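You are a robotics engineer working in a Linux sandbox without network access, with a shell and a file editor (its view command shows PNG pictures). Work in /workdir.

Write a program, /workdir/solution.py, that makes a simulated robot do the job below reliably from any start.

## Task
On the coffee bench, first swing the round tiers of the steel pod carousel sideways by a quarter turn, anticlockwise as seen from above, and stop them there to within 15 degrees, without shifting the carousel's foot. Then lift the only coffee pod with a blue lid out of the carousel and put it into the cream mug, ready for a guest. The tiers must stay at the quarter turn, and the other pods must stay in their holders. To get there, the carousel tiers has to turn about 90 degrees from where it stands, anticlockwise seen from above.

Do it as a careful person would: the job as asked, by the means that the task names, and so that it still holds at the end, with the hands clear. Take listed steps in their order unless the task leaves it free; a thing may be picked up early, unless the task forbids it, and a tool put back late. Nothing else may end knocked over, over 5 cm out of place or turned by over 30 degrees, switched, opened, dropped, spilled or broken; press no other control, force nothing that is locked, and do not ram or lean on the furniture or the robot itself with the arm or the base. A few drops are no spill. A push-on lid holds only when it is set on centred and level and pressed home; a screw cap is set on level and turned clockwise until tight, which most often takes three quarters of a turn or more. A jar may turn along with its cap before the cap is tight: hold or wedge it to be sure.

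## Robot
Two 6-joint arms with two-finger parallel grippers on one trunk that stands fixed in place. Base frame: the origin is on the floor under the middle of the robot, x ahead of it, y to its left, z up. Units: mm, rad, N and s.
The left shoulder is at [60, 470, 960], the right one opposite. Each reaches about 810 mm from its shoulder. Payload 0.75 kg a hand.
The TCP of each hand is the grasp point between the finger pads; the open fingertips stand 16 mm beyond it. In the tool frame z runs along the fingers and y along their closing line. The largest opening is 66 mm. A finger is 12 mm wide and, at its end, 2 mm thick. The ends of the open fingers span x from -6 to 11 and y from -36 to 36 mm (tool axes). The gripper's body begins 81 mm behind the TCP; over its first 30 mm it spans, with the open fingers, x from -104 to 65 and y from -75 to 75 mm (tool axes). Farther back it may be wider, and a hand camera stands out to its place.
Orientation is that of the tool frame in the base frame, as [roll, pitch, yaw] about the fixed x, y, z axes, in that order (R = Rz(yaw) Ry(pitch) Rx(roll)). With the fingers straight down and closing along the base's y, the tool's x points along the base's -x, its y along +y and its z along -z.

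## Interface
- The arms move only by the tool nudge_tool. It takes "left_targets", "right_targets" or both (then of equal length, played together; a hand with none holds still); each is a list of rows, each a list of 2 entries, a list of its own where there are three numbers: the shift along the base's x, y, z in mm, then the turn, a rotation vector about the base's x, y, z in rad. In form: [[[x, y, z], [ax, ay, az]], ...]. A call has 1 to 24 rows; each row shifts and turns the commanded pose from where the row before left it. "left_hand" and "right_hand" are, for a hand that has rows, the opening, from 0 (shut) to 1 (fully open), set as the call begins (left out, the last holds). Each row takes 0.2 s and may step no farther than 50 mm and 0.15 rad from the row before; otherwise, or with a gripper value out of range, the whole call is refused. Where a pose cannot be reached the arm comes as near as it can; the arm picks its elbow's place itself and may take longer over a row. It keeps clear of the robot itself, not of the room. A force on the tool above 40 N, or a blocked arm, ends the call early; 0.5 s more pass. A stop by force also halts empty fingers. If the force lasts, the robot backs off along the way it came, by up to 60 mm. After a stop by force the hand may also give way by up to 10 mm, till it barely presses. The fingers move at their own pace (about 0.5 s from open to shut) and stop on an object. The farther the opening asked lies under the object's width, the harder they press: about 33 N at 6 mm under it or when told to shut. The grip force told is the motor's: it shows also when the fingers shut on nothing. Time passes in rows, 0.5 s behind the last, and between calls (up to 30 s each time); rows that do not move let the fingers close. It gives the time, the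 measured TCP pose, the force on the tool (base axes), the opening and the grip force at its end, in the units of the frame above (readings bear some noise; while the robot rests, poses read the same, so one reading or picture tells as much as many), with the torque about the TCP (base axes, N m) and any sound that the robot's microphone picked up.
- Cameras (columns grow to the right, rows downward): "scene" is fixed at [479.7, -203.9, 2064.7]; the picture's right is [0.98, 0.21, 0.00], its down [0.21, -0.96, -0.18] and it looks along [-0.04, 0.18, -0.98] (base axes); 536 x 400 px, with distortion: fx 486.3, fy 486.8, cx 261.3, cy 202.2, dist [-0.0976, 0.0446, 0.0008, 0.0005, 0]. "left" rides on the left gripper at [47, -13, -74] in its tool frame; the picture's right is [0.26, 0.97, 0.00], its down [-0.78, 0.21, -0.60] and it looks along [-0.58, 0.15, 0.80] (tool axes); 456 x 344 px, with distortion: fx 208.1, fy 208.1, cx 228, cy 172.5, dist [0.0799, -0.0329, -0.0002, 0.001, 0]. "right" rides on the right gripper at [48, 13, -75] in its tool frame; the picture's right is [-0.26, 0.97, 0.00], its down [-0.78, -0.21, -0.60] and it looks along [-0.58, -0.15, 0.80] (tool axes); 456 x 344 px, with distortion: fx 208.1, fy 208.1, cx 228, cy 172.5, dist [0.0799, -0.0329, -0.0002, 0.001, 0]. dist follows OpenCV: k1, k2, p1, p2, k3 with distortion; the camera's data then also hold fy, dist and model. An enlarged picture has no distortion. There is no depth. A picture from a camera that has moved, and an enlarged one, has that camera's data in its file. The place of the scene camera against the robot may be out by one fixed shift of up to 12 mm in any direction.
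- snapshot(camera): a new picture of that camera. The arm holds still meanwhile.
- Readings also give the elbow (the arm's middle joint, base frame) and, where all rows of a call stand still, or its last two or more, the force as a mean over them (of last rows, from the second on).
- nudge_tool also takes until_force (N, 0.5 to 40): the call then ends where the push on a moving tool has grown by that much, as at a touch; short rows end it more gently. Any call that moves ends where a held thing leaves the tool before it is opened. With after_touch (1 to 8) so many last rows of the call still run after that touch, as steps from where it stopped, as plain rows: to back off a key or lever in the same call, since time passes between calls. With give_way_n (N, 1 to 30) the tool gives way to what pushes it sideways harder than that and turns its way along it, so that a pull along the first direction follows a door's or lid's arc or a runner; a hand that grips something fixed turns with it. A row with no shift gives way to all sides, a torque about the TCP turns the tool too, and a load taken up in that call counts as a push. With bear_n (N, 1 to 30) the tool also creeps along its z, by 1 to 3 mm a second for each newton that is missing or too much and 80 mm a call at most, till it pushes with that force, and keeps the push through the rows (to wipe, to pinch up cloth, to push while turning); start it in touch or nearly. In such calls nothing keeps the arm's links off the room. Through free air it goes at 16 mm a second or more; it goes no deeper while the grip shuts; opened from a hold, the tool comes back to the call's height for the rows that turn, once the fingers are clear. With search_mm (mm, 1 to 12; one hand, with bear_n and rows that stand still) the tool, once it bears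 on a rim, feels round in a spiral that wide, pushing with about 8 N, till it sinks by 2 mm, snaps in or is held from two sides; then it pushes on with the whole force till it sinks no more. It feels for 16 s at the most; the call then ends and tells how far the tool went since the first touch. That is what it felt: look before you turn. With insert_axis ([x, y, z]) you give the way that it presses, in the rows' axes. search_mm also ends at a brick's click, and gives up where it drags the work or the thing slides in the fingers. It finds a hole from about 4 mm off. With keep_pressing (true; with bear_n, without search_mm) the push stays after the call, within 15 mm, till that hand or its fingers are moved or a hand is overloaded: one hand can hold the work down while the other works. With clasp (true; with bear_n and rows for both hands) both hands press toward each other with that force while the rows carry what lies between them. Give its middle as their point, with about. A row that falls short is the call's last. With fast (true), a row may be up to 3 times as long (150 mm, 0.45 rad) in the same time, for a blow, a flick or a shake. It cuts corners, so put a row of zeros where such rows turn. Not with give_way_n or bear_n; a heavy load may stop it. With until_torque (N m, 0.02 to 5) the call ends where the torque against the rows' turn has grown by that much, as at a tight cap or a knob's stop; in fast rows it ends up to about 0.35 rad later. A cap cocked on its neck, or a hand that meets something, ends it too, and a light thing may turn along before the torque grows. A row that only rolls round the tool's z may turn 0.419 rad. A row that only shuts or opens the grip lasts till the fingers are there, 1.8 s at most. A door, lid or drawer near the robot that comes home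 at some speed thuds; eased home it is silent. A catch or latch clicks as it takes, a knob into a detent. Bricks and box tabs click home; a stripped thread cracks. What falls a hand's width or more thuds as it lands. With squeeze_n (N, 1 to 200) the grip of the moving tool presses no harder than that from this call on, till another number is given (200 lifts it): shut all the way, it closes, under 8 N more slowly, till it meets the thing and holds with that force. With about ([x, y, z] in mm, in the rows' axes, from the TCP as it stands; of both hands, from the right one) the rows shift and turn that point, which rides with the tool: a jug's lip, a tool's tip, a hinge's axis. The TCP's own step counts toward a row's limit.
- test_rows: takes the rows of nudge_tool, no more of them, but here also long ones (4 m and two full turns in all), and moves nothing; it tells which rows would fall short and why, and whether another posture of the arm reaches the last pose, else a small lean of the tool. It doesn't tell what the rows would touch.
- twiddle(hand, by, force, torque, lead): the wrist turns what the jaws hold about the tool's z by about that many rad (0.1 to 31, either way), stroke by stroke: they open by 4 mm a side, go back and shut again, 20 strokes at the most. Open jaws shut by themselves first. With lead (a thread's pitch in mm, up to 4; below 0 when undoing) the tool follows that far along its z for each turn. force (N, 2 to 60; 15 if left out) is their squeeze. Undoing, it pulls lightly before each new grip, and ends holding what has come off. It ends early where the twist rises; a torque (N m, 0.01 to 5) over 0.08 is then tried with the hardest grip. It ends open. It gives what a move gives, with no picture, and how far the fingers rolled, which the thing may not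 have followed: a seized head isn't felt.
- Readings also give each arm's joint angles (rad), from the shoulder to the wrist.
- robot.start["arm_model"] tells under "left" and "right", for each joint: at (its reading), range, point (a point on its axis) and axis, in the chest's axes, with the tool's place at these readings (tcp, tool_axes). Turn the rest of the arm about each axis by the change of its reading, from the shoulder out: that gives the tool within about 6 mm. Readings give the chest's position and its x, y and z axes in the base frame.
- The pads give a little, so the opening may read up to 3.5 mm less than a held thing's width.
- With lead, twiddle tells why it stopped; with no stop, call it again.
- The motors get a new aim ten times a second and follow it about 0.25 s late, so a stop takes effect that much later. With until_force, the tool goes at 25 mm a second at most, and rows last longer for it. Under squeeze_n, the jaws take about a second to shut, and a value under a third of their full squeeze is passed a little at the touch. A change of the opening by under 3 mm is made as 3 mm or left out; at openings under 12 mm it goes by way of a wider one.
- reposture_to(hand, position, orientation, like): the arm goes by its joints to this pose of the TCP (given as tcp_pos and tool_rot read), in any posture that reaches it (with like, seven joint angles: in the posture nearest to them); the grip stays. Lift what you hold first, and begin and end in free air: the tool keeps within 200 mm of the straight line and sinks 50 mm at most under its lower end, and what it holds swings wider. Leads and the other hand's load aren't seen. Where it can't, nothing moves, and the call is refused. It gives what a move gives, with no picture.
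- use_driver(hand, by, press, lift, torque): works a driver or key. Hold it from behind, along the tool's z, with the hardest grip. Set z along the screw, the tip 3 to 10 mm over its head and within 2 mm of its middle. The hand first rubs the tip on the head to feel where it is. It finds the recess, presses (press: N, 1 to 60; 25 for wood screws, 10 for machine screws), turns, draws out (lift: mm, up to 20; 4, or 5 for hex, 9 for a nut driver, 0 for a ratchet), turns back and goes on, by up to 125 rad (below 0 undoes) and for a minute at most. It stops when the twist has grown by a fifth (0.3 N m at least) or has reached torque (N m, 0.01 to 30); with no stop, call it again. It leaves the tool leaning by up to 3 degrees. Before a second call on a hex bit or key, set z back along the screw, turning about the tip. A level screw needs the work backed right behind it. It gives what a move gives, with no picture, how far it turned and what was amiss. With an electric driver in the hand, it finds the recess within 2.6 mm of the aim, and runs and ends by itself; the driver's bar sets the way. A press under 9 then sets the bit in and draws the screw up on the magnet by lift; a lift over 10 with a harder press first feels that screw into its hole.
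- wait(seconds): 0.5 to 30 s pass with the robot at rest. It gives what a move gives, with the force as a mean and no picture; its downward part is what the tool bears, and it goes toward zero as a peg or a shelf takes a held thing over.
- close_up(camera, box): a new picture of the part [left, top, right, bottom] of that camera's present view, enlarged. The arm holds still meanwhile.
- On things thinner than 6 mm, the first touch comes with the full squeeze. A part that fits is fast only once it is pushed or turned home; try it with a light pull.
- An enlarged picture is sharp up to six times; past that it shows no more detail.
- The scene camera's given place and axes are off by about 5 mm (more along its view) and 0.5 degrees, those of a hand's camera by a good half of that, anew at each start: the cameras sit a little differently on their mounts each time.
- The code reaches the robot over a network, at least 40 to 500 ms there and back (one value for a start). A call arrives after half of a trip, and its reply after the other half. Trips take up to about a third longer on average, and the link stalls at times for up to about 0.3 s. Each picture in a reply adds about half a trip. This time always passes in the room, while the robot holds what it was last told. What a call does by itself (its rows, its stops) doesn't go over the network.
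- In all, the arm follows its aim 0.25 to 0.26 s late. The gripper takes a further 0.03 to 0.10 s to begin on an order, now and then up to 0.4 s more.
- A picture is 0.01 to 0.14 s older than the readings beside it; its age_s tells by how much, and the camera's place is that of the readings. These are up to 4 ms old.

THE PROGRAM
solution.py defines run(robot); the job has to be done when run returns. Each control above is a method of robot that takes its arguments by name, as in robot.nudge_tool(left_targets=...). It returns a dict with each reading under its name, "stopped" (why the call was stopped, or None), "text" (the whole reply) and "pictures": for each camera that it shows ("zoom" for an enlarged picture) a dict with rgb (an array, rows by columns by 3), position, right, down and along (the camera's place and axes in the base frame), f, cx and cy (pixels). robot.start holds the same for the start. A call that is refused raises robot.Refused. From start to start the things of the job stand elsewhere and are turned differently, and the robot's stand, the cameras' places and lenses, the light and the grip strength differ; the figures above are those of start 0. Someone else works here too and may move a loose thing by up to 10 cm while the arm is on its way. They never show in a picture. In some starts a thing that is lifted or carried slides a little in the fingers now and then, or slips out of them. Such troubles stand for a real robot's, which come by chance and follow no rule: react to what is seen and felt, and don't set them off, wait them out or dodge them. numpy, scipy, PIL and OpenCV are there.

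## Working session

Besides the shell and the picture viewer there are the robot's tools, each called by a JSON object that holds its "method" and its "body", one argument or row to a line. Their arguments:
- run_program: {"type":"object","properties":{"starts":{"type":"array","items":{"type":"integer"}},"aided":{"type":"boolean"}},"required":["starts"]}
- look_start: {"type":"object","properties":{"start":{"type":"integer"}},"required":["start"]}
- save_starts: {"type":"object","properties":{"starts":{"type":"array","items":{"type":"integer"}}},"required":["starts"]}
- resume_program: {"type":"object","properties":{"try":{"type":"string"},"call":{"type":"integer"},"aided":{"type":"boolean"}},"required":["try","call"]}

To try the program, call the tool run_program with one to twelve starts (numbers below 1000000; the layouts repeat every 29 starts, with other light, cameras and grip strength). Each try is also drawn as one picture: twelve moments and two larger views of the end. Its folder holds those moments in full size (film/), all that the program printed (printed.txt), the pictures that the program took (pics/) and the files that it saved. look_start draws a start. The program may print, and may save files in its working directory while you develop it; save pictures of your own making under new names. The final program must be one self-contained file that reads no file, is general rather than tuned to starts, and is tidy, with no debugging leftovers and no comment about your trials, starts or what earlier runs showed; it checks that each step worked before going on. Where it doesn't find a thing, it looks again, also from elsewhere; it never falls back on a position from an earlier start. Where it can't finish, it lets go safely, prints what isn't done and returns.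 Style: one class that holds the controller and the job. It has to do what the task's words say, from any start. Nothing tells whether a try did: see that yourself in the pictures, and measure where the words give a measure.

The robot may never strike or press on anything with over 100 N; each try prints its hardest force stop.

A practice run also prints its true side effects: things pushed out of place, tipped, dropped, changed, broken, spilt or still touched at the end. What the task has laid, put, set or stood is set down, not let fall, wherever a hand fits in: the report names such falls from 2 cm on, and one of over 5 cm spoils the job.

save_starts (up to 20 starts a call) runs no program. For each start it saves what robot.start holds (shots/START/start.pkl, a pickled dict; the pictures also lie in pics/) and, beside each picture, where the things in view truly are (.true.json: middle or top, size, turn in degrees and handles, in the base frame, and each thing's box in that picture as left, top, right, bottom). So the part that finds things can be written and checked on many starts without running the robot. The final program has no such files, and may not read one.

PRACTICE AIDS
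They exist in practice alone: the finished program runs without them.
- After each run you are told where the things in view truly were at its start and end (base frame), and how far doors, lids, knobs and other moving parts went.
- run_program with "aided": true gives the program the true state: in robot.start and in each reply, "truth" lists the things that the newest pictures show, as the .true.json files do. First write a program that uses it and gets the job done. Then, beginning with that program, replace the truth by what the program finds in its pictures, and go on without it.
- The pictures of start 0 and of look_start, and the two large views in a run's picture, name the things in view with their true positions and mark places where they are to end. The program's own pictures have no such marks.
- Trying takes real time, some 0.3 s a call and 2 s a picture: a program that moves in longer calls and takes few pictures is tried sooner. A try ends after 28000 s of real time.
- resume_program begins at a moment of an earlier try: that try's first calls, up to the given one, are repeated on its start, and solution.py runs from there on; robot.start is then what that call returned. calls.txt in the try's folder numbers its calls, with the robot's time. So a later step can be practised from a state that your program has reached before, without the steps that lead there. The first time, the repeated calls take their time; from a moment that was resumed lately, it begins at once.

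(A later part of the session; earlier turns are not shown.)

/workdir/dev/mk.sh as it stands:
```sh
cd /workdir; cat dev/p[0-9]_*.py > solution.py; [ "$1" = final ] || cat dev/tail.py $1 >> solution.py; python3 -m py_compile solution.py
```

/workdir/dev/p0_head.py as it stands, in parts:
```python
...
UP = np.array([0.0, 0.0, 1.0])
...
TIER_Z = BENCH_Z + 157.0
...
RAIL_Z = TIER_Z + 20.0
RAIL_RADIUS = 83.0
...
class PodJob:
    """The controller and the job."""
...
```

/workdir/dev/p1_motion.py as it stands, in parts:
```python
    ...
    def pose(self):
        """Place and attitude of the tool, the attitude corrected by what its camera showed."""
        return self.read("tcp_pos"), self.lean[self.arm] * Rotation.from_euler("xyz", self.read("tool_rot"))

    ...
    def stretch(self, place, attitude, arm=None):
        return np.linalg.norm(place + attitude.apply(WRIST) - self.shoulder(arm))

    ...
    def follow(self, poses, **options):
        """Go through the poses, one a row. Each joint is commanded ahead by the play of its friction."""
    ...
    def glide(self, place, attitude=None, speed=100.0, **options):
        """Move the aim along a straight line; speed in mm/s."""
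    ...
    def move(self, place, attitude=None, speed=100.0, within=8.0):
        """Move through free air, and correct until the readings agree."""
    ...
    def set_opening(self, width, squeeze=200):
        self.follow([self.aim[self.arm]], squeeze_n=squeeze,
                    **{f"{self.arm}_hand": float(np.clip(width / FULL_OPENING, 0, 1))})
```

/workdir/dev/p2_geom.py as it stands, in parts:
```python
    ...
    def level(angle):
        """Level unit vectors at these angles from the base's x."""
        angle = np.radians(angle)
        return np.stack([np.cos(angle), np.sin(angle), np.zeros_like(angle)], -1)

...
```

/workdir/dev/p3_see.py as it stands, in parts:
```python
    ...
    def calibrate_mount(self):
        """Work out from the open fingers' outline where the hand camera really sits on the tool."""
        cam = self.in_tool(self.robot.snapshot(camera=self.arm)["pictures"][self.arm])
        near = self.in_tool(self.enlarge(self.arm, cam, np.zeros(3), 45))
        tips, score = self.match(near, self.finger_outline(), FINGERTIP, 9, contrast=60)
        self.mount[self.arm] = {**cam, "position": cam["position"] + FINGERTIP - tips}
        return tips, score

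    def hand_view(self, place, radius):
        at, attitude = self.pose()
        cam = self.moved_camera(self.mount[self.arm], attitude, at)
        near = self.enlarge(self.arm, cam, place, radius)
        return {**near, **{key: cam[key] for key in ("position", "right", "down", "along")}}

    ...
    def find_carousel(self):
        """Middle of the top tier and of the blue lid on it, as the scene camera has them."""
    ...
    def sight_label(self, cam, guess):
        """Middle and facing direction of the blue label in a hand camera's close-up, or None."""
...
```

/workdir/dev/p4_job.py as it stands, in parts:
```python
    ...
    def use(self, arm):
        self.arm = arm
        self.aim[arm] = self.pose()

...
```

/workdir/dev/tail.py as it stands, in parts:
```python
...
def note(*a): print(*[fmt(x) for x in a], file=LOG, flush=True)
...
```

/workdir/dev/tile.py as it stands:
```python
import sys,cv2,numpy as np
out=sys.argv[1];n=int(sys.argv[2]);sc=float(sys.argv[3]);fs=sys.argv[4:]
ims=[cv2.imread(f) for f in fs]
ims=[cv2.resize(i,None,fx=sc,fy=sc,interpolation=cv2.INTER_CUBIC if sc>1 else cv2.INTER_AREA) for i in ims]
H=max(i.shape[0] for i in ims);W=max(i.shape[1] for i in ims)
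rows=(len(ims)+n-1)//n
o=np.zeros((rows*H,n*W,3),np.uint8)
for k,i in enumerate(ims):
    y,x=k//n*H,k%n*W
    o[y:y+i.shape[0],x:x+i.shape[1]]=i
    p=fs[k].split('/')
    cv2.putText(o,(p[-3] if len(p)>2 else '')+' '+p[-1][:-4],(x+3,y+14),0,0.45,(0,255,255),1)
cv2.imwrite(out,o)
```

```bash
cd /workdir; d=$(ls -d runs/*|tail -1); cat $d/log.txt; python3 dev/tile.py pics/t.png 4 0.75 $(ls $d/pics/*zoom.png | tail -n +3)
```

```text
      TRUE carousel tiers ([570.0, 115.0, 1019.0], 0.0)
      TRUE coffee pod ([600.0, 161.0, 1109.0], 0)
      TRUE mug ([454.0, -17.0, 977.0], 0)
#1 find_label -> [602.2 159.6 1131.0]
#2 find_label -> [602.9 159.5 1131.0]
#2 find_carousel -> ([571.6 112.2 1087.0] [602.9 159.5 1131.0] 0.49)
#4 find_mug -> ([458.8 -18.5 1025.0] 0.61)
  #5 t5 l 11 [340.5 141.4 1180.8] e [-1.1 -0.8 -6.2] h-20/t45/r0 F16 w65.9/0 
      TRUE pod carousel ([570.0, 115.0, 1037.0], 0)
#7 calibrate_mount -> ([2.0 0.8 17.0] 0.36)
#8 sight_label -> ([603.8 148.4 1152.6] [-0.058 -0.017 0.998] 0.27 49.62 3.99)
  #9 t9 l 6 [450.4 121.7 1194.2] e [-1.2 -0.5 -2.8] h-15/t55/r0 F17 w65.9/0 
#11 calibrate_mount -> ([2.2 1.0 16.3] 0.48)
#13 sight_label -> ([600.3 151.6 1146.7] [-0.055 -0.033 0.998] 0.25 59.22 1.03)
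offset [-5.5 -9.6 6.6]
  #14 t12 l 1 [451.6 121.1 1195.2] e [0.0 -1.1 -1.8] h-15/t55/r0 F18 w0.0/26 
  #15 t14 l 5 [499.2 106.6 1169.8] e [-0.2 2.6 -0.2] h-20/t75/r-0 F6 w0.0/26 
  #16 t16 l 5 [498.4 104.0 1140.6] e [-0.973 -0.050 0.596] h-20/t75/r-0 F5 w0.0/26 
  #17 t17 l 1 [498.8 104.4 1137.4] e [-0.573 0.350 0.396] h-20/t75/r-0 F6 w0.0/26 
  #18 t18 l 1 [498.9 104.3 1133.8] e [-0.473 0.250 -0.204] h-20/t75/r-0 F6 w0.0/26 
  #19 t19 l 1 [499.2 104.5 1130.1] e [-0.173 0.450 -0.904] h-20/t75/r-0 F6 w0.0/26 
  #20 t20 l 1 [499.4 104.1 1127.5] e [0.027 0.050 -0.504] h-20/t75/r-0 F5 w0.0/26 
  #21 t21 l 1 [499.6 103.9 1125.1] e [0.227 -0.150 0.096] h-20/t75/r-0 F6 w0.0/26 
  #22 t22 l 1 [499.0 104.7 1121.2] e [-0.373 0.650 -0.804] h-20/t75/r-0 F6 w0.0/25 
  #23 t23 l 1 [499.0 104.4 1119.7] e [-0.373 0.350 0.696] h-20/t75/r-0 F7 w0.0/26 
  #24 t24 l 1 [499.0 104.2 1119.6] e [-0.4 0.2 3.6] h-20/t75/r-0 F8 w0.0/26 
  #25 t25 l 1 [498.9 104.1 1119.6] e [-0.5 0.1 6.6] h-20/t75/r-0 F13 w0.0/26 
  #26 t26 l 1 [498.8 104.1 1119.6] e [-0.6 0.1 9.6] h-20/t75/r-0 F14 w0.0/26 
  #27 t32 l 23 [518.3 35.6 1121.5] e [-5.1 -2.5 11.5] h-20/t75/r-0 F17 w0.0/26 
      TRUE carousel tiers ([576.0, 115.0, 1019.0], 51.5)
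      TRUE coffee pod ([562.0, 167.0, 1109.0], 0)
      TRUE pod carousel ([576.0, 115.0, 1037.0], 0)
  #28 t34 l 8 [522.5 33.7 1167.8] e [-0.9 -4.4 -2.2] h-20/t75/r-0 F8 w0.0/26 
      TRUE carousel tiers ([577.0, 115.0, 1019.0], 51.9)
      TRUE pod carousel ([577.0, 115.0, 1037.0], 0)
#29 find_label -> [565.2 165.2 1131.0]
#30 find_label -> [565.9 165.2 1131.0]
#30 find_carousel -> ([578.3 116.2 1087.0] [565.9 165.2 1131.0] 0.47)
  #31 t36 l 1 [522.7 34.0 1169.3] e [-0.7 -4.1 -0.7] h-20/t75/r-0 F6 w0.0/26 
  #32 t38 l 4 [508.2 107.8 1165.5] e [2.1 -0.2 -4.5] h-20/t75/r-0 F19 w0.0/26 
  #33 t40 l 5 [506.1 111.3 1141.8] e [0.0 3.3 1.8] h-20/t75/r0 F5 w0.0/26 
  #34 t41 l 2 [504.7 108.5 1142.2] e [-1.4 0.5 2.2] h-20/t75/r-0 F10 w0.0/26 
  #35 t42 l 1 [504.3 108.4 1140.5] e [-1.8 0.4 3.5] h-20/t75/r-0 F4 w0.0/26 
  #36 t43 l 1 [503.8 108.2 1137.1] e [-2.3 0.2 3.1] h-20/t75/r-0 F6 w0.0/26 
  #37 t44 l 1 [503.9 107.6 1132.7] e [-2.2 -0.4 1.7] h-20/t75/r-0 F6 w0.0/26 
  #38 t45 l 1 [503.7 107.0 1130.3] e [-2.4 -1.0 2.3] h-20/t75/r-0 F6 w0.0/26 
  #39 t46 l 1 [503.3 107.5 1127.4] e [-2.8 -0.5 2.4] h-20/t75/r-0 F6 w0.0/26 
  #40 t47 l 1 [503.6 107.3 1123.9] e [-2.5 -0.7 1.9] h-20/t75/r-0 F6 w0.0/26 
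  #41 t48 l 1 [503.3 107.2 1121.5] e [-2.8 -0.8 2.5] h-20/t75/r-0 F6 w0.0/26 
  #42 t49 l 1 [503.1 107.2 1119.8] e [-3.0 -0.8 3.8] h-20/t75/r-0 F7 w0.0/26 
      TRUE carousel tiers ([577.0, 115.0, 1019.0], 51.8)
  #43 t50 l 1 [503.0 107.2 1119.7] e [-3.1 -0.8 6.7] h-20/t75/r-0 F9 w0.0/26 
      TRUE carousel tiers ([577.0, 115.0, 1019.0], 51.7)
  #44 t51 l 1 [502.9 107.2 1119.7] e [-3.2 -0.8 9.7] h-20/t75/r-0 F12 w0.0/26 
  #45 t56 l 22 [517.8 41.5 1120.9] e [-8.5 -4.5 10.9] h-20/t75/r-0 F18 w0.0/26 
      TRUE carousel tiers ([577.0, 115.0, 1019.0], 99.3)
      TRUE coffee pod ([529.0, 140.0, 1109.0], 0)
  #46 t59 l 8 [524.3 42.5 1168.5] e [-2.0 -3.5 -1.5] h-20/t75/r-0 F7 w0.0/26 
      TRUE carousel tiers ([577.0, 115.0, 1019.0], 99.5)
#47 find_label -> [531.9 137.8 1131.0]
#48 find_label -> [532.7 137.8 1131.0]
#48 find_carousel -> ([582.2 115.4 1087.0] [532.7 137.8 1131.0] 0.46)
  #49 t62 l 8 [439.1 106.8 1192.1] e [1.9 -1.4 4.5] h0/t50/r-0 F7 w0.0/26 
  #50 t64 l 1 [438.0 106.9 1193.4] e [0.8 -1.3 5.8] h0/t50/r-0 F15 w65.9/0 
  #51 t65 l 3 [458.0 128.4 1184.1] e [0.8 0.2 -3.5] h0/t50/r-0 F24 w65.9/0 
#52 sight_label -> ([526.8 131.0 1138.2] [0.011 -0.002 1.000] 0.23 60.35 3.81)
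  #53 t67 l 4 [493.5 130.2 1179.4] e [-3.7 2.0 1.8] h0/t55/r0 F6 w65.9/0 
#54 sight_label -> ([524.8 130.4 1138.8] [0.010 -0.002 1.000] 0.26 56.53 5.13)
  #55 t69 l 3 [508.5 127.9 1171.0] e [1.3 -0.3 -1.6] h0/t60/r0 F6 w65.9/0 
#56 sight_label -> ([523.8 129.3 1139.0] [0.010 -0.001 1.000] 0.25 44.04 2.97)
  #57 t72 l 7 [521.9 130.2 1140.9] e [-0.186 0.858 0.937] h0/t60/r-0 F6 w65.9/0 
  #59 t74 l 1 [522.5 130.8 1139.9] e [0.4 1.5 -0.1] h0/t60/r-0 F4 w47.4/9 
      TRUE carousel tiers ([577.0, 115.0, 1019.0], 99.4)
      TRUE coffee pod ([529.0, 142.0, 1109.0], 0)
  #60 t76 l 1 [522.6 130.8 1139.8] e [0.5 1.5 -0.2] h0/t60/r-0 F4 w47.4/10 
      TRUE carousel tiers ([577.0, 115.0, 1019.0], 99.3)
  #62 t78 l 5 [523.2 129.9 1179.1] e [0.601 -0.899 -0.699] h0/t60/r0 F21 w47.4/9 
      TRUE coffee pod ([529.0, 140.0, 1148.0], 1)
      TRUE coffee pod ([529.0, 139.0, 1148.0], 1)
  #64 t80 l 5 [434.2 86.5 1177.3] e [1.0 -3.4 -1.8] h-0/t60/r0 F22 w47.4/9 
      TRUE coffee pod ([440.0, 97.0, 1145.0], 2)
      TRUE coffee pod ([439.0, 97.0, 1146.0], 2)
#66 find_mug -> ([458.9 -18.3 1025.0] 0.60)
  #67 t85 l 12 [449.9 -19.8 1096.3] e [-2.5 6.8 -1.3] h-52/t60/r0 F18 w47.4/9 
      TRUE coffee pod ([457.0, -13.0, 1069.0], 3)
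  #68 t87 l 6 [452.5 -27.7 1097.4] e [0.1 -1.1 -0.2] h-52/t60/r0 F20 w47.4/9 
      TRUE coffee pod ([460.0, -19.0, 1070.0], 2)
#70 find_label -> [467.1 -21.0 1090.0]
  #71 t91 l 10 [451.6 -26.1 1048.6] e [-0.8 0.5 1.0] h-52/t60/r0 F6 w47.4/9 
      TRUE coffee pod ([461.0, -16.0, 1021.0], 2)
  #74 t93 l 1 [451.8 -25.9 1046.6] e [-0.572 0.663 -0.988] h-52/t60/r0 F10 w60.5/0 
      TRUE coffee pod ([456.0, -21.0, 959.0], 0)
  #75 t95 l 8 [454.7 -29.2 1104.1] e [2.3 -2.6 -3.5] h-52/t60/r0 F9 w60.5/0 
```

View /workdir/pics/t.png

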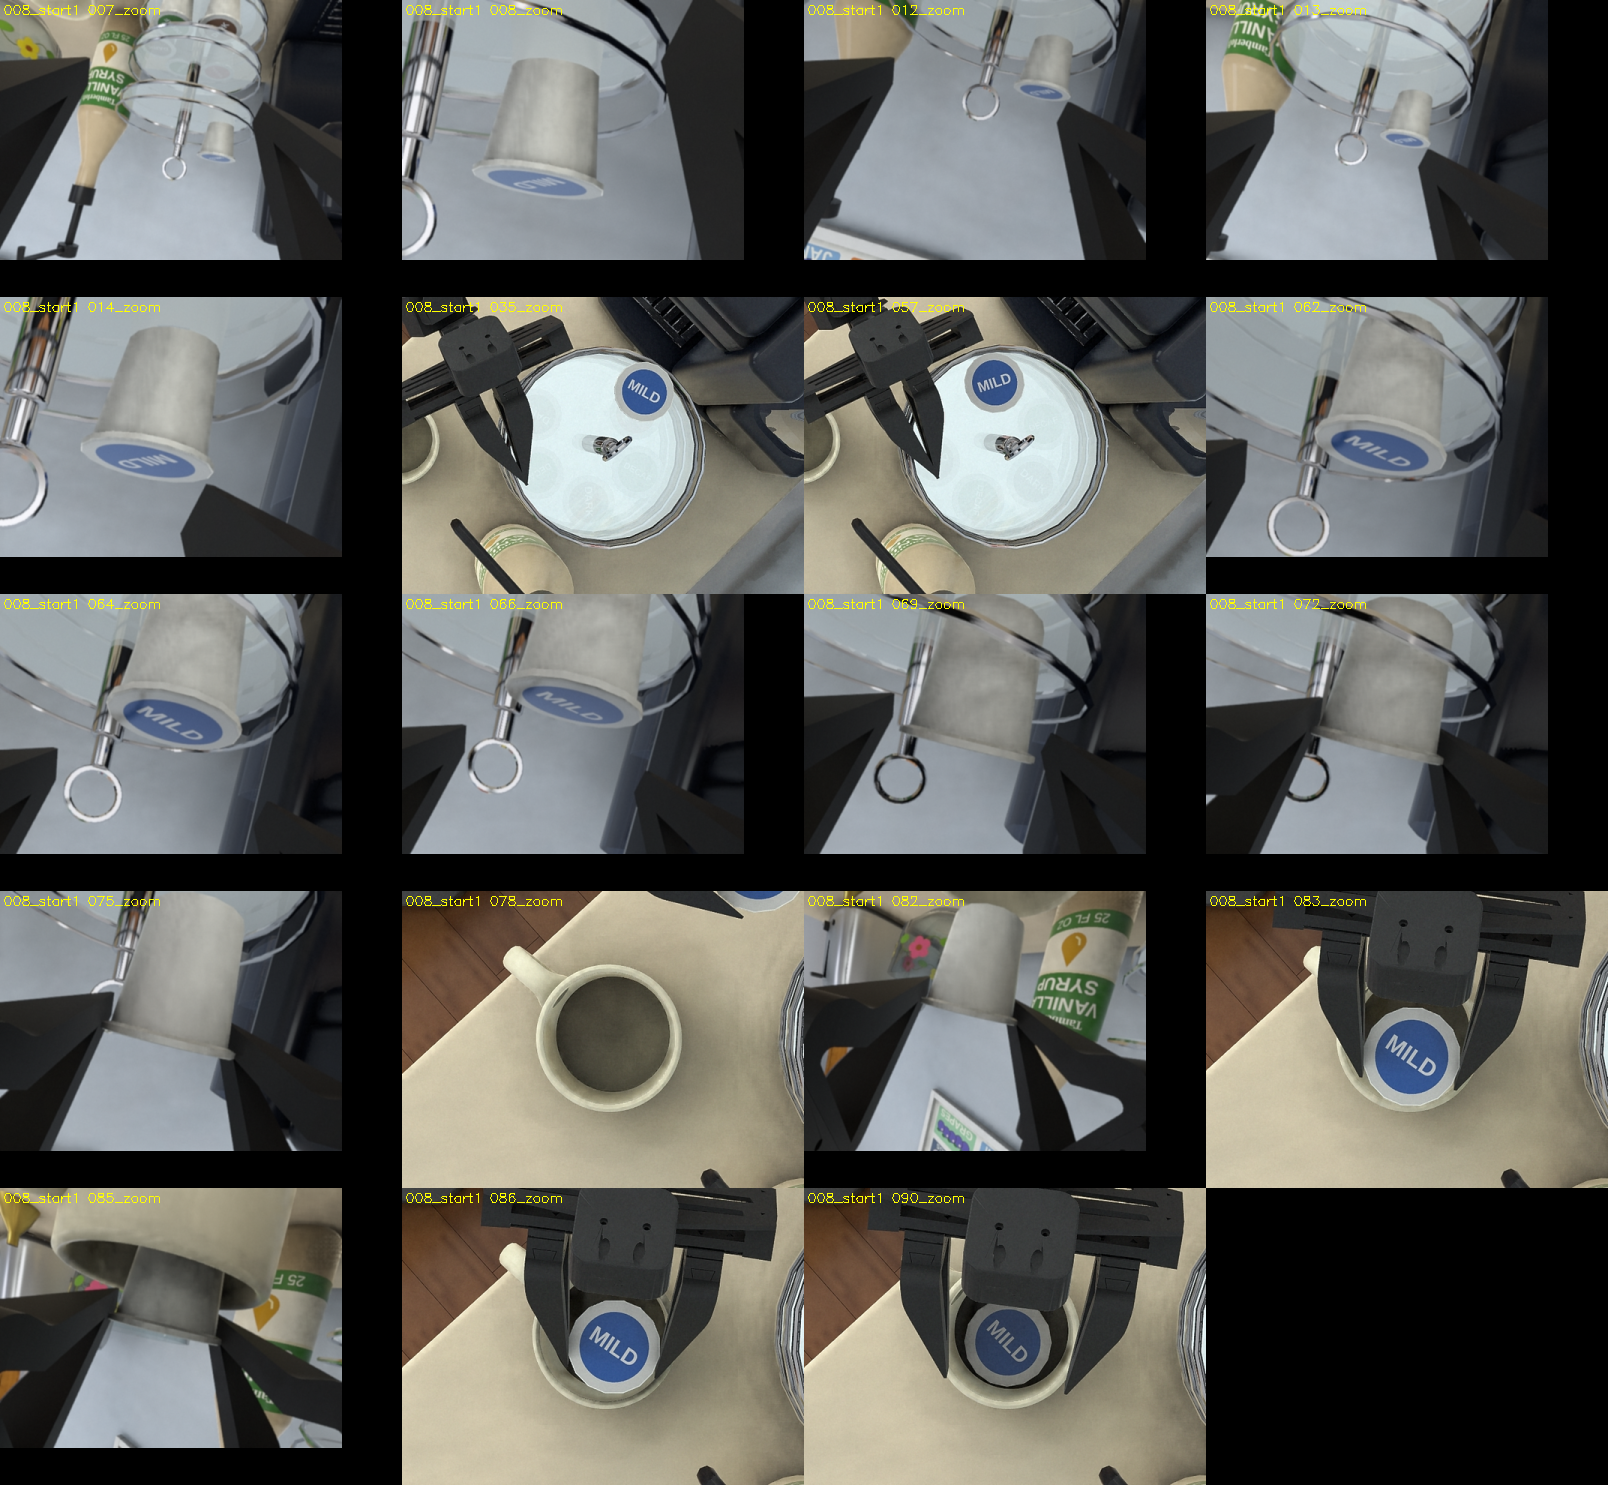

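```bash
cd /workdir; cat > /tmp/exp.py <<'E'

def stroke_pose(self, hub, angle, height, arm=None, r=0):
    touch = hub + (RAIL_RADIUS+r) * self.level(angle) + (RAIL_Z + 2 - TIER_Z + height) * UP
    s = 1 if (arm or self.arm)=='left' else -1
    attitude = self.attitude(-20 if s>0 else 40, 70)*Rotation.from_euler('z',s*20,degrees=True)
    return touch - attitude.apply([13.2,-s*17.2,-12]), attitude
PodJob.stroke_pose=stroke_pose
def work(self):
    hub, lid, _ = self.find_carousel()
    arm=min(('left','right'),key=lambda a:max(self.stretch(*self.stroke_pose(hub,x,40,a),a) for x in(175,225)))
    self.use(arm)
    h=-15 if arm=='left' else 45
    self.move(hub -230*self.level(h)+100*UP, self.attitude(h, 45))
    self.move(hub -120*self.level(h)+105*UP, self.attitude(h, 55))
    self.calibrate_mount()
    seen, up = self.sight_label(self.hand_view(lid, 50), lid)[:2]
    fix = Rotation.from_rotvec(np.cross(up, UP))
    self.lean[self.arm] = fix * self.lean[self.arm]
    at = self.pose()[0]
    centre=hub+ at + fix.apply(seen - at) - lid
    note('offset',centre-hub)
    self.set_opening(0)
    for press,r in((1.5,0),(3,0),(3,-8),(3,8),(5,-8),(5,8),(7,-8)):
        first=190
        self.move(*self.stroke_pose(centre, first, 40))
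        self.move(*self.stroke_pose(centre, first, 15), speed=30, within=4)
        height = 15;E=[]
        while height > -20:
            height -= 1.5
            self.glide(*self.stroke_pose(centre, first, height), speed=15)
            E.append(self.pose()[0][2] - self.aim[self.arm][0][2])
            if len(E)>3 and E[-1]-np.median(E[-9:-1])>max(press,2.5):break
        note('EXP E',*np.round(E,1).astype(str),'height',height)
        height+=E[-1]-np.median(E[-9:-1])-press
        self.follow([self.stroke_pose(centre, first + a*16, height,r=r*a) for a in np.linspace(0, 1, 9)[1:]])
        note('EXP err',self.pose()[0]-self.aim[self.arm][0],self.pose()[0][2])
        self.glide(*self.stroke_pose(centre, first + 16, 40), speed=40)
        note('EXP',press,r,str(self.robot.T['carousel tiers']))
PodJob.work=work
E
sh dev/mk.sh /tmp/exp.py
```

```text
(no output)
```

{"method": "run_program", "body": {
  "starts": [0,1,3],
  "aided": true
}}

```text
start 0: the program ran to its end; ended at 250 s after 190 calls; force stops 0; side effects: none; picture: runs/009_start0/film.png
truly, at the start (base frame, mm): carousel tiers middle [620.0, 15.0, 1019.0], turned to 0.0 degrees (shut 0.0, open 360.0); coffee pod middle [650.0, 61.0, 1109.0], turned -30.0 degrees; mug middle [490.0, -137.0, 977.0], turned 178.0 degrees; small cup button middle [513.0, 260.0, 1158.0], slid to -0.0 (shut 0.0, open 3.0); toaster cancel button middle [510.0, -565.0, 968.0], slid to -0.0 (shut 0.0, open 2.0); brass weight middle [500.0, -390.0, 955.0], turned -90.0 degrees; toaster browning dial middle [507.0, -625.0, 968.0], turned to 100.0 degrees (shut 0.0, open 250.0); sugar packet dish middle [550.0, 385.0, 960.0], turned -90.0 degrees; sugar packet middle [550.0, 385.0, 948.0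], turned -82.0 degrees; toaster lever middle [615.0, -595.0, 1053.0], slid to -0.0 (shut 0.0, open 76.0); brewer lid middle [569.0, 215.0, 1205.0], turned to -0.0 degrees (shut 0.0, open 80.0); toaster middle [632.0, -595.0, 1025.0], turned -90.0 degrees; painted glass bowl middle [670.0, -340.0, 993.0], turned -90.0 degrees
truly, at the end (base frame, mm): carousel tiers middle [620.0, 15.0, 1019.0], turned to 0.0 degrees (shut 0.0, open 360.0); coffee pod middle [650.0, 61.0, 1109.0], turned -30.0 degrees; mug middle [490.0, -137.0, 977.0], turned 178.0 degrees; syrup pump middle [654.0, -115.0, 1276.0], slid to -0.0 (shut 0.0, open 20.0); syrup bottle middle [670.0, -115.0, 1077.0], turned -90.0 degrees; coffee pod middle [572.0, -13.0, 977.0], turned -150.0 degrees; coffee pod middle [620.0, -40.0, 977.0], turned -90.0 degrees; coffee pod middle [572.0, 42.0, 977.0], turned 150.0 degrees; large cup button middle [513.0, 170.0, 1158.0], slid to -0.0 (shut 0.0, open 3.0); small cup button middle [513.0, 260.0, 1158.0], slid to -0.0 (shut 0.0, open 3.0); coffee pod middle [668.0, -13.0, 977.0], turned -30.0 degrees; pod carousel middle [620.0, 15.0, 1037.0], turned -90.0 degrees; coffee pod middle [668.0, 42.0, 977.0], turned 30.0 degrees; brewer lid middle [569.0, 215.0, 1205.0], turned to -0.0 degrees (shut 0.0, open 80.0); sugar packet dish middle [550.0, 385.0, 960.0], turned -90.0 degrees; sugar packet middle [550.0, 385.0, 948.0], turned -82.0 degrees
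truly, parts that move: carousel tiers turns from 0 (shut) to 360 (open) degrees: 0 at the start, 0 to 0 on the way, 0 at the end; small cup button slides from 0 (shut) to 3 (open) mm: -0 at the start, -0 to -0 on the way, -0 at the end; toaster cancel button slides from 0 (shut) to 2 (open) mm: -0 at the start, -0 to -0 on the way, -0 at the end; toaster browning dial turns from 0 (shut) to 250 (open) degrees: 100 at the start, 100 to 100 on the way, 100 at the end; toaster lever slides from 0 (shut) to 76 (open) mm: -0 at the start, -0 to -0 on the way, -0 at the end; brewer lid turns from 0 (shut) to 80 (open) degrees: -0 at the start, -0 to -0 on the way, -0 at the end; syrup pump slides from 0 (shut) to 20 (open) mm: -0 at the start, -0 to -0 on the way, -0 at the end; large cup button slides from 0 (shut) to 3 (open) mm: -0 at the start, -0 to -0 on the way, -0 at the end

start 1: the program ran to its end; ended at 201 s after 170 calls; force stops 0; side effects: pod was dragged, not carried; picture: runs/009_start1/film.png
truly, at the start (base frame, mm): carousel tiers middle [570.0, 115.0, 1019.0], turned to 0.0 degrees (shut 0.0, open 360.0); coffee pod middle [600.0, 161.0, 1109.0], turned -30.0 degrees; mug middle [435.0, -20.0, 977.0], turned -171.0 degrees; large cup button middle [463.0, 270.0, 1158.0], slid to -0.0 (shut 0.0, open 3.0); small cup button middle [463.0, 360.0, 1158.0], slid to -0.0 (shut 0.0, open 3.0); toaster cancel button middle [460.0, -465.0, 968.0], slid to -0.0 (shut 0.0, open 2.0); toaster browning dial middle [457.0, -525.0, 968.0], turned to 100.0 degrees (shut 0.0, open 250.0); brewer lid middle [519.0, 315.0, 1205.0], turned to -0.0 degrees (shut 0.0, open 80.0); toaster lever middle [565.0, -495.0, 1053.0], slid to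 -0.0 (shut 0.0, open 76.0); brass weight middle [450.0, -290.0, 955.0], turned -90.0 degrees; toaster middle [582.0, -495.0, 1025.0], turned -90.0 degrees; coffee pod middle [522.0, 142.0, 977.0], turned 150.0 degrees; coffee pod middle [522.0, 87.0, 977.0], turned -150.0 degrees; pod coffee brewer middle [590.0, 315.0, 1076.0], turned -90.0 degrees; syrup pump middle [604.0, -15.0, 1276.0], slid to -0.0 (shut 0.0, open 20.0); coffee pod middle [570.0, 60.0, 977.0], turned -90.0 degrees
truly, at the end (base frame, mm): carousel tiers middle [570.0, 115.0, 1019.0], turned to 99.6 degrees (shut 0.0, open 360.0); coffee pod middle [522.0, 138.0, 1109.0], turned 71.0 degrees; mug middle [435.0, -20.0, 977.0], turned -171.0 degrees; syrup pump middle [604.0, -15.0, 1276.0], slid to -0.0 (shut 0.0, open 20.0); syrup bottle middle [620.0, -15.0, 1077.0], turned -90.0 degrees; coffee pod middle [551.0, 63.0, 977.0], turned -110.0 degrees; coffee pod middle [535.0, 157.0, 977.0], turned 130.0 degrees; coffee pod middle [605.0, 73.0, 977.0], turned -50.0 degrees; coffee pod middle [589.0, 167.0, 977.0], turned 70.0 degrees; coffee pod middle [624.0, 124.0, 977.0], turned 10.0 degrees; pod carousel middle [570.0, 115.0, 1037.0], turned -90.0 degrees; brewer lid middle [519.0, 315.0, 1205.0], turned to -0.0 degrees (shut 0.0, open 80.0); toaster cancel button middle [460.0, -465.0, 968.0], slid to -0.0 (shut 0.0, open 2.0); toaster browning dial middle [457.0, -525.0, 968.0], turned to 100.0 degrees (shut 0.0, open 250.0); pod coffee brewer middle [590.0, 315.0, 1076.0], turned -90.0 degrees; small cup button middle [463.0, 360.0, 1158.0], slid to -0.0 (shut 0.0, open 3.0)
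truly, parts that move: carousel tiers turns from 0 (shut) to 360 (open) degrees: 0 at the start, 0 to 100.4 on the way, 99.6 at the end; large cup button slides from 0 (shut) to 3 (open) mm: -0 at the start, -0 to -0 on the way, -0 at the end; small cup button slides from 0 (shut) to 3 (open) mm: -0 at the start, -0 to -0 on the way, -0 at the end; toaster cancel button slides from 0 (shut) to 2 (open) mm: -0 at the start, -0 to -0 on the way, -0 at the end; toaster browning dial turns from 0 (shut) to 250 (open) degrees: 100 at the start, 100 to 100 on the way, 100 at the end; brewer lid turns from 0 (shut) to 80 (open) degrees: -0 at the start, -0 to -0 on the way, -0 at the end; toaster lever slides from 0 (shut) to 76 (open) mm: -0 at the start, -0 to -0 on the way, -0 at the end; syrup pump slides from 0 (shut) to 20 (open) mm: -0 at the start, -0 to -0 on the way, -0 at the end

start 3: the program ran to its end; ended at 149 s after 162 calls; force stops 0; side effects: pod was dragged, not carried; picture: runs/009_start3/film.png
truly, at the start (base frame, mm): carousel tiers middle [620.0, 115.0, 1019.0], turned to 0.0 degrees (shut 0.0, open 360.0); coffee pod middle [650.0, 161.0, 1109.0], turned -30.0 degrees; mug middle [530.0, -59.0, 977.0], turned -12.0 degrees; large cup button middle [513.0, 270.0, 1158.0], slid to -0.0 (shut 0.0, open 3.0); small cup button middle [513.0, 360.0, 1158.0], slid to -0.0 (shut 0.0, open 3.0); toaster cancel button middle [510.0, -465.0, 968.0], slid to -0.0 (shut 0.0, open 2.0); toaster browning dial middle [507.0, -525.0, 968.0], turned to 100.0 degrees (shut 0.0, open 250.0); brewer lid middle [569.0, 315.0, 1205.0], turned to -0.0 degrees (shut 0.0, open 80.0); toaster lever middle [615.0, -495.0, 1053.0], slid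 to -0.0 (shut 0.0, open 76.0); brass weight middle [500.0, -290.0, 955.0], turned -90.0 degrees; toaster middle [632.0, -495.0, 1025.0], turned -90.0 degrees; coffee pod middle [572.0, 142.0, 977.0], turned 150.0 degrees; coffee pod middle [572.0, 87.0, 977.0], turned -150.0 degrees; pod coffee brewer middle [640.0, 315.0, 1076.0], turned -90.0 degrees; coffee pod middle [620.0, 60.0, 977.0], turned -90.0 degrees; syrup pump middle [654.0, -15.0, 1276.0], slid to -0.0 (shut 0.0, open 20.0)
truly, at the end (base frame, mm): carousel tiers middle [620.0, 115.0, 1019.0], turned to 82.8 degrees (shut 0.0, open 360.0); coffee pod middle [578.0, 150.0, 1109.0], turned 53.0 degrees; mug middle [530.0, -59.0, 977.0], turned -12.0 degrees; syrup pump middle [654.0, -15.0, 1276.0], slid to -0.0 (shut 0.0, open 20.0); coffee pod middle [587.0, 71.0, 977.0], turned -127.0 degrees; syrup bottle middle [670.0, -15.0, 1077.0], turned -90.0 degrees; coffee pod middle [641.0, 64.0, 977.0], turned -67.0 degrees; coffee pod middle [599.0, 166.0, 977.0], turned 113.0 degrees; coffee pod middle [675.0, 108.0, 977.0], turned -7.0 degrees; coffee pod middle [653.0, 159.0, 977.0], turned 53.0 degrees; pod carousel middle [620.0, 115.0, 1037.0], turned -90.0 degrees; brewer lid middle [569.0, 315.0, 1205.0], turned to -0.0 degrees (shut 0.0, open 80.0); pod coffee brewer middle [640.0, 315.0, 1076.0], turned -90.0 degrees; brewer water tank middle [731.0, 315.0, 1132.0], turned -90.0 degrees; toaster cancel button middle [510.0, -465.0, 968.0], slid to -0.0 (shut 0.0, open 2.0); toaster browning dial middle [507.0, -525.0, 968.0], turned to 100.0 degrees (shut 0.0, open 250.0)
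truly, parts that move: carousel tiers turns from 0 (shut) to 360 (open) degrees: 0 at the start, 0 to 83.2 on the way, 82.8 at the end; large cup button slides from 0 (shut) to 3 (open) mm: -0 at the start, -0 to -0 on the way, -0 at the end; small cup button slides from 0 (shut) to 3 (open) mm: -0 at the start, -0 to -0 on the way, -0 at the end; toaster cancel button slides from 0 (shut) to 2 (open) mm: -0 at the start, -0 to -0 on the way, -0 at the end; toaster browning dial turns from 0 (shut) to 250 (open) degrees: 100 at the start, 100 to 100 on the way, 100 at the end; brewer lid turns from 0 (shut) to 80 (open) degrees: -0 at the start, -0 to -0 on the way, -0 at the end; toaster lever slides from 0 (shut) to 76 (open) mm: -0 at the start, -0 to -0 on the way, -0 at the end; syrup pump slides from 0 (shut) to 20 (open) mm: -0 at the start, -0 to -0 on the way, -0 at the end
```

```bash
cd /workdir; for d in $(ls -d runs/*|tail -3); do echo $d; grep -E "EXP|offset|sight|calib|Trouble" $d/log.txt | sed 's/EXP //' ; done
```

```text
runs/009_start0
#7 calibrate_mount -> ([-0.8 1.5 19.4] 0.37)
#8 sight_label -> ([568.8 -27.8 1159.9] [-0.503 0.318 0.804] 7.71 55.26 7.14)
offset [-83.2 -69.0 28.7]
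E 1.4 2.7 3.0 3.1 4.4 5.0 5.2 7.3 height 3.00
err [-1.1 -1.1 0.2] 1156.70
1.50 0 ([620.0, 15.0, 1019.0], 0.0)
E 3.0 3.5 3.6 3.8 3.9 4.1 3.5 3.4 3.2 1.8 2.8 3.4 3.3 3.0 2.7 2.3 2.2 2.3 2.9 2.7 2.5 2.8 2.8 2.6 height -21.00
err [0.1 0.2 3.8] 1130.60
3 0 ([620.0, 15.0, 1019.0], 0.0)
E 1.3 1.2 1.3 0.9 1.0 1.2 -0.1 1.2 1.2 1.6 1.5 0.4 1.1 1.5 1.3 1.0 1.7 1.7 1.5 1.1 1.2 1.0 1.0 1.1 height -21.00
err [-0.2 1.6 1.3] 1128.10
3 -8 ([620.0, 15.0, 1019.0], 0.0)
E 2.1 3.0 3.8 3.6 2.2 3.4 3.2 3.0 3.1 2.8 2.1 2.6 2.3 2.2 1.7 1.6 2.1 2.0 1.2 2.6 2.2 2.9 2.6 2.3 height -21.00
err [-1.1 1.4 3.1] 1130.10
3 8 ([620.0, 15.0, 1019.0], 0.0)
E 3.4 3.5 2.9 3.6 2.7 3.3 2.7 2.7 2.3 3.0 3.2 3.8 3.2 3.7 2.3 2.3 2.8 2.2 2.3 3.3 4.0 3.8 3.8 3.3 height -21.00
err [0.1 0.6 3.2] 1128.30
5 -8 ([620.0, 15.0, 1019.0], 0.0)
E 2.5 2.7 3.3 2.4 2.8 2.1 2.8 3.2 2.5 2.7 3.4 3.4 3.0 2.2 3.0 2.5 3.6 3.3 3.4 3.4 3.1 2.5 3.1 2.4 height -21.00
err [1.0 1.7 2.8] 1126.80
5 8 ([620.0, 15.0, 1019.0], 0.0)
E -1.1 -1.1 -1.0 -0.3 -0.8 -0.8 -1.0 -0.5 -0.6 -0.6 -1.2 -0.7 -1.4 -1.7 -0.9 -1.3 -1.3 -1.4 -1.0 -1.2 -1.6 -1.8 -2.1 -1.6 height -21.00
err [-1.1 0.8 -0.3] 1122.30
7 -8 ([620.0, 15.0, 1019.0], 0.0)
runs/009_start1
#6 calibrate_mount -> ([1.7 0.7 16.8] 0.46)
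#7 sight_label -> ([599.8 151.9 1145.5] [-0.054 -0.035 0.998] 0.24 55.32 4.52)
offset [-5.7 -9.2 6.5]
E -0.3 -0.5 -0.1 -0.8 -0.3 -0.4 -0.6 0.1 -1.8 -0.7 0.1 0.0 0.3 0.5 2.0 3.5 height -9.00
err [0.0 0.0 2.2] 1123.70
1.50 0 ([570.0, 115.0, 1019.0], 16.1)
E 1.3 2.0 2.5 3.1 4.9 5.3 5.2 4.9 6.6 5.5 6.9 7.9 9.4 height -4.50
err [-3.2 3.3 1.3] 1126.40
3 0 ([570.0, 115.0, 1019.0], 16.1)
E -1.2 0.1 -0.2 0.0 1.6 2.8 0.9 2.1 2.6 0.9 2.3 2.9 3.5 3.0 2.7 3.5 4.9 6.5 height -12.00
err [-3.9 0.2 6.1] 1123.20
3 -8 ([570.0, 115.0, 1019.0], 32.8)
E 2.8 2.4 2.8 0.9 2.0 2.8 2.6 3.5 3.1 3.5 3.6 3.9 3.4 3.1 3.7 3.5 5.0 6.4 8.3 height -13.50
err [0.8 5.1 7.0] 1123.70
3 8 ([570.0, 115.0, 1019.0], 48.3)
E 2.9 3.5 2.8 4.8 5.3 5.9 7.6 8.5 8.7 9.4 11.0 11.1 11.1 11.3 11.5 13.3 14.2 12.8 14.0 13.9 14.9 15.0 14.8 16.4 height -21.00
err [-7.7 -1.8 18.3] 1123.20
5 -8 ([570.0, 115.0, 1019.0], 66.7)
E 1.1 1.7 1.5 0.4 1.2 0.6 1.0 2.4 2.1 1.7 2.7 2.7 3.7 2.7 4.1 3.8 5.1 6.6 8.1 9.6 height -15.00
err [1.2 6.8 9.4] 1123.60
5 8 ([570.0, 115.0, 1019.0], 83.0)
E 0.7 0.0 1.8 1.6 2.0 3.9 5.1 5.1 4.6 6.1 6.7 7.3 7.4 8.1 9.9 10.8 10.6 10.5 12.2 13.5 13.4 15.3 16.3 16.9 height -21.00
err [-10.1 -2.4 18.5] 1123.20
7 -8 ([570.0, 115.0, 1019.0], 99.6)
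runs/009_start3
#6 calibrate_mount -> ([-3.1 0.6 17.4] 0.48)
#7 sight_label -> ([648.6 154.3 1137.9] [-0.034 -0.010 0.999] 0.25 46.77 3.75)
offset [-10.0 -8.3 2.4]
E -0.6 -1.1 -1.2 -1.2 -0.1 -0.9 -1.3 -1.2 -0.8 0.5 -0.8 0.4 0.2 1.7 3.3 height -7.50
err [0.8 1.5 1.3] 1120.30
1.50 0 ([620.0, 115.0, 1019.0], 15.7)
E 3.9 4.2 4.1 4.5 4.4 4.7 4.5 4.9 4.2 5.6 4.9 6.3 6.0 5.7 6.5 6.0 7.0 7.7 9.2 height -13.50
err [-1.9 1.5 9.1] 1120.10
3 0 ([620.0, 115.0, 1019.0], 32.1)
E -1.0 0.3 1.8 0.8 2.2 2.8 3.3 2.8 4.3 5.6 height 0.00
err [-2.4 2.4 -1.2] 1123.30
3 -8 ([620.0, 115.0, 1019.0], 32.1)
E 1.3 1.0 0.8 0.5 0.3 0.9 2.2 3.1 3.4 3.1 4.8 height -1.50
err [-2.4 3.2 0.7] 1123.90
3 8 ([620.0, 115.0, 1019.0], 32.1)
E 1.1 1.2 1.2 3.1 3.8 4.4 4.3 4.2 6.0 5.4 6.2 6.3 6.4 6.2 7.9 6.9 8.0 8.5 9.1 10.7 12.1 13.7 height -18.00
err [-8.8 -0.5 13.3] 1120.20
5 -8 ([620.0, 115.0, 1019.0], 49.1)
E 0.6 1.6 3.4 4.3 4.1 6.0 7.0 7.2 7.5 7.8 7.2 6.6 8.4 7.4 8.9 9.0 10.7 9.9 11.2 10.8 12.4 13.8 15.3 16.8 height -21.00
err [0.9 9.2 16.1] 1120.30
5 8 ([620.0, 115.0, 1019.0], 64.9)
E 1.6 1.5 1.5 2.3 4.2 3.1 4.3 4.7 6.6 7.5 6.7 6.1 6.3 8.2 9.8 7.6 9.1 8.0 9.5 10.9 12.4 13.9 15.4 16.9 height -21.00
err [-9.3 -1.1 17.0] 1120.10
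7 -8 ([620.0, 115.0, 1019.0], 82.8)
```

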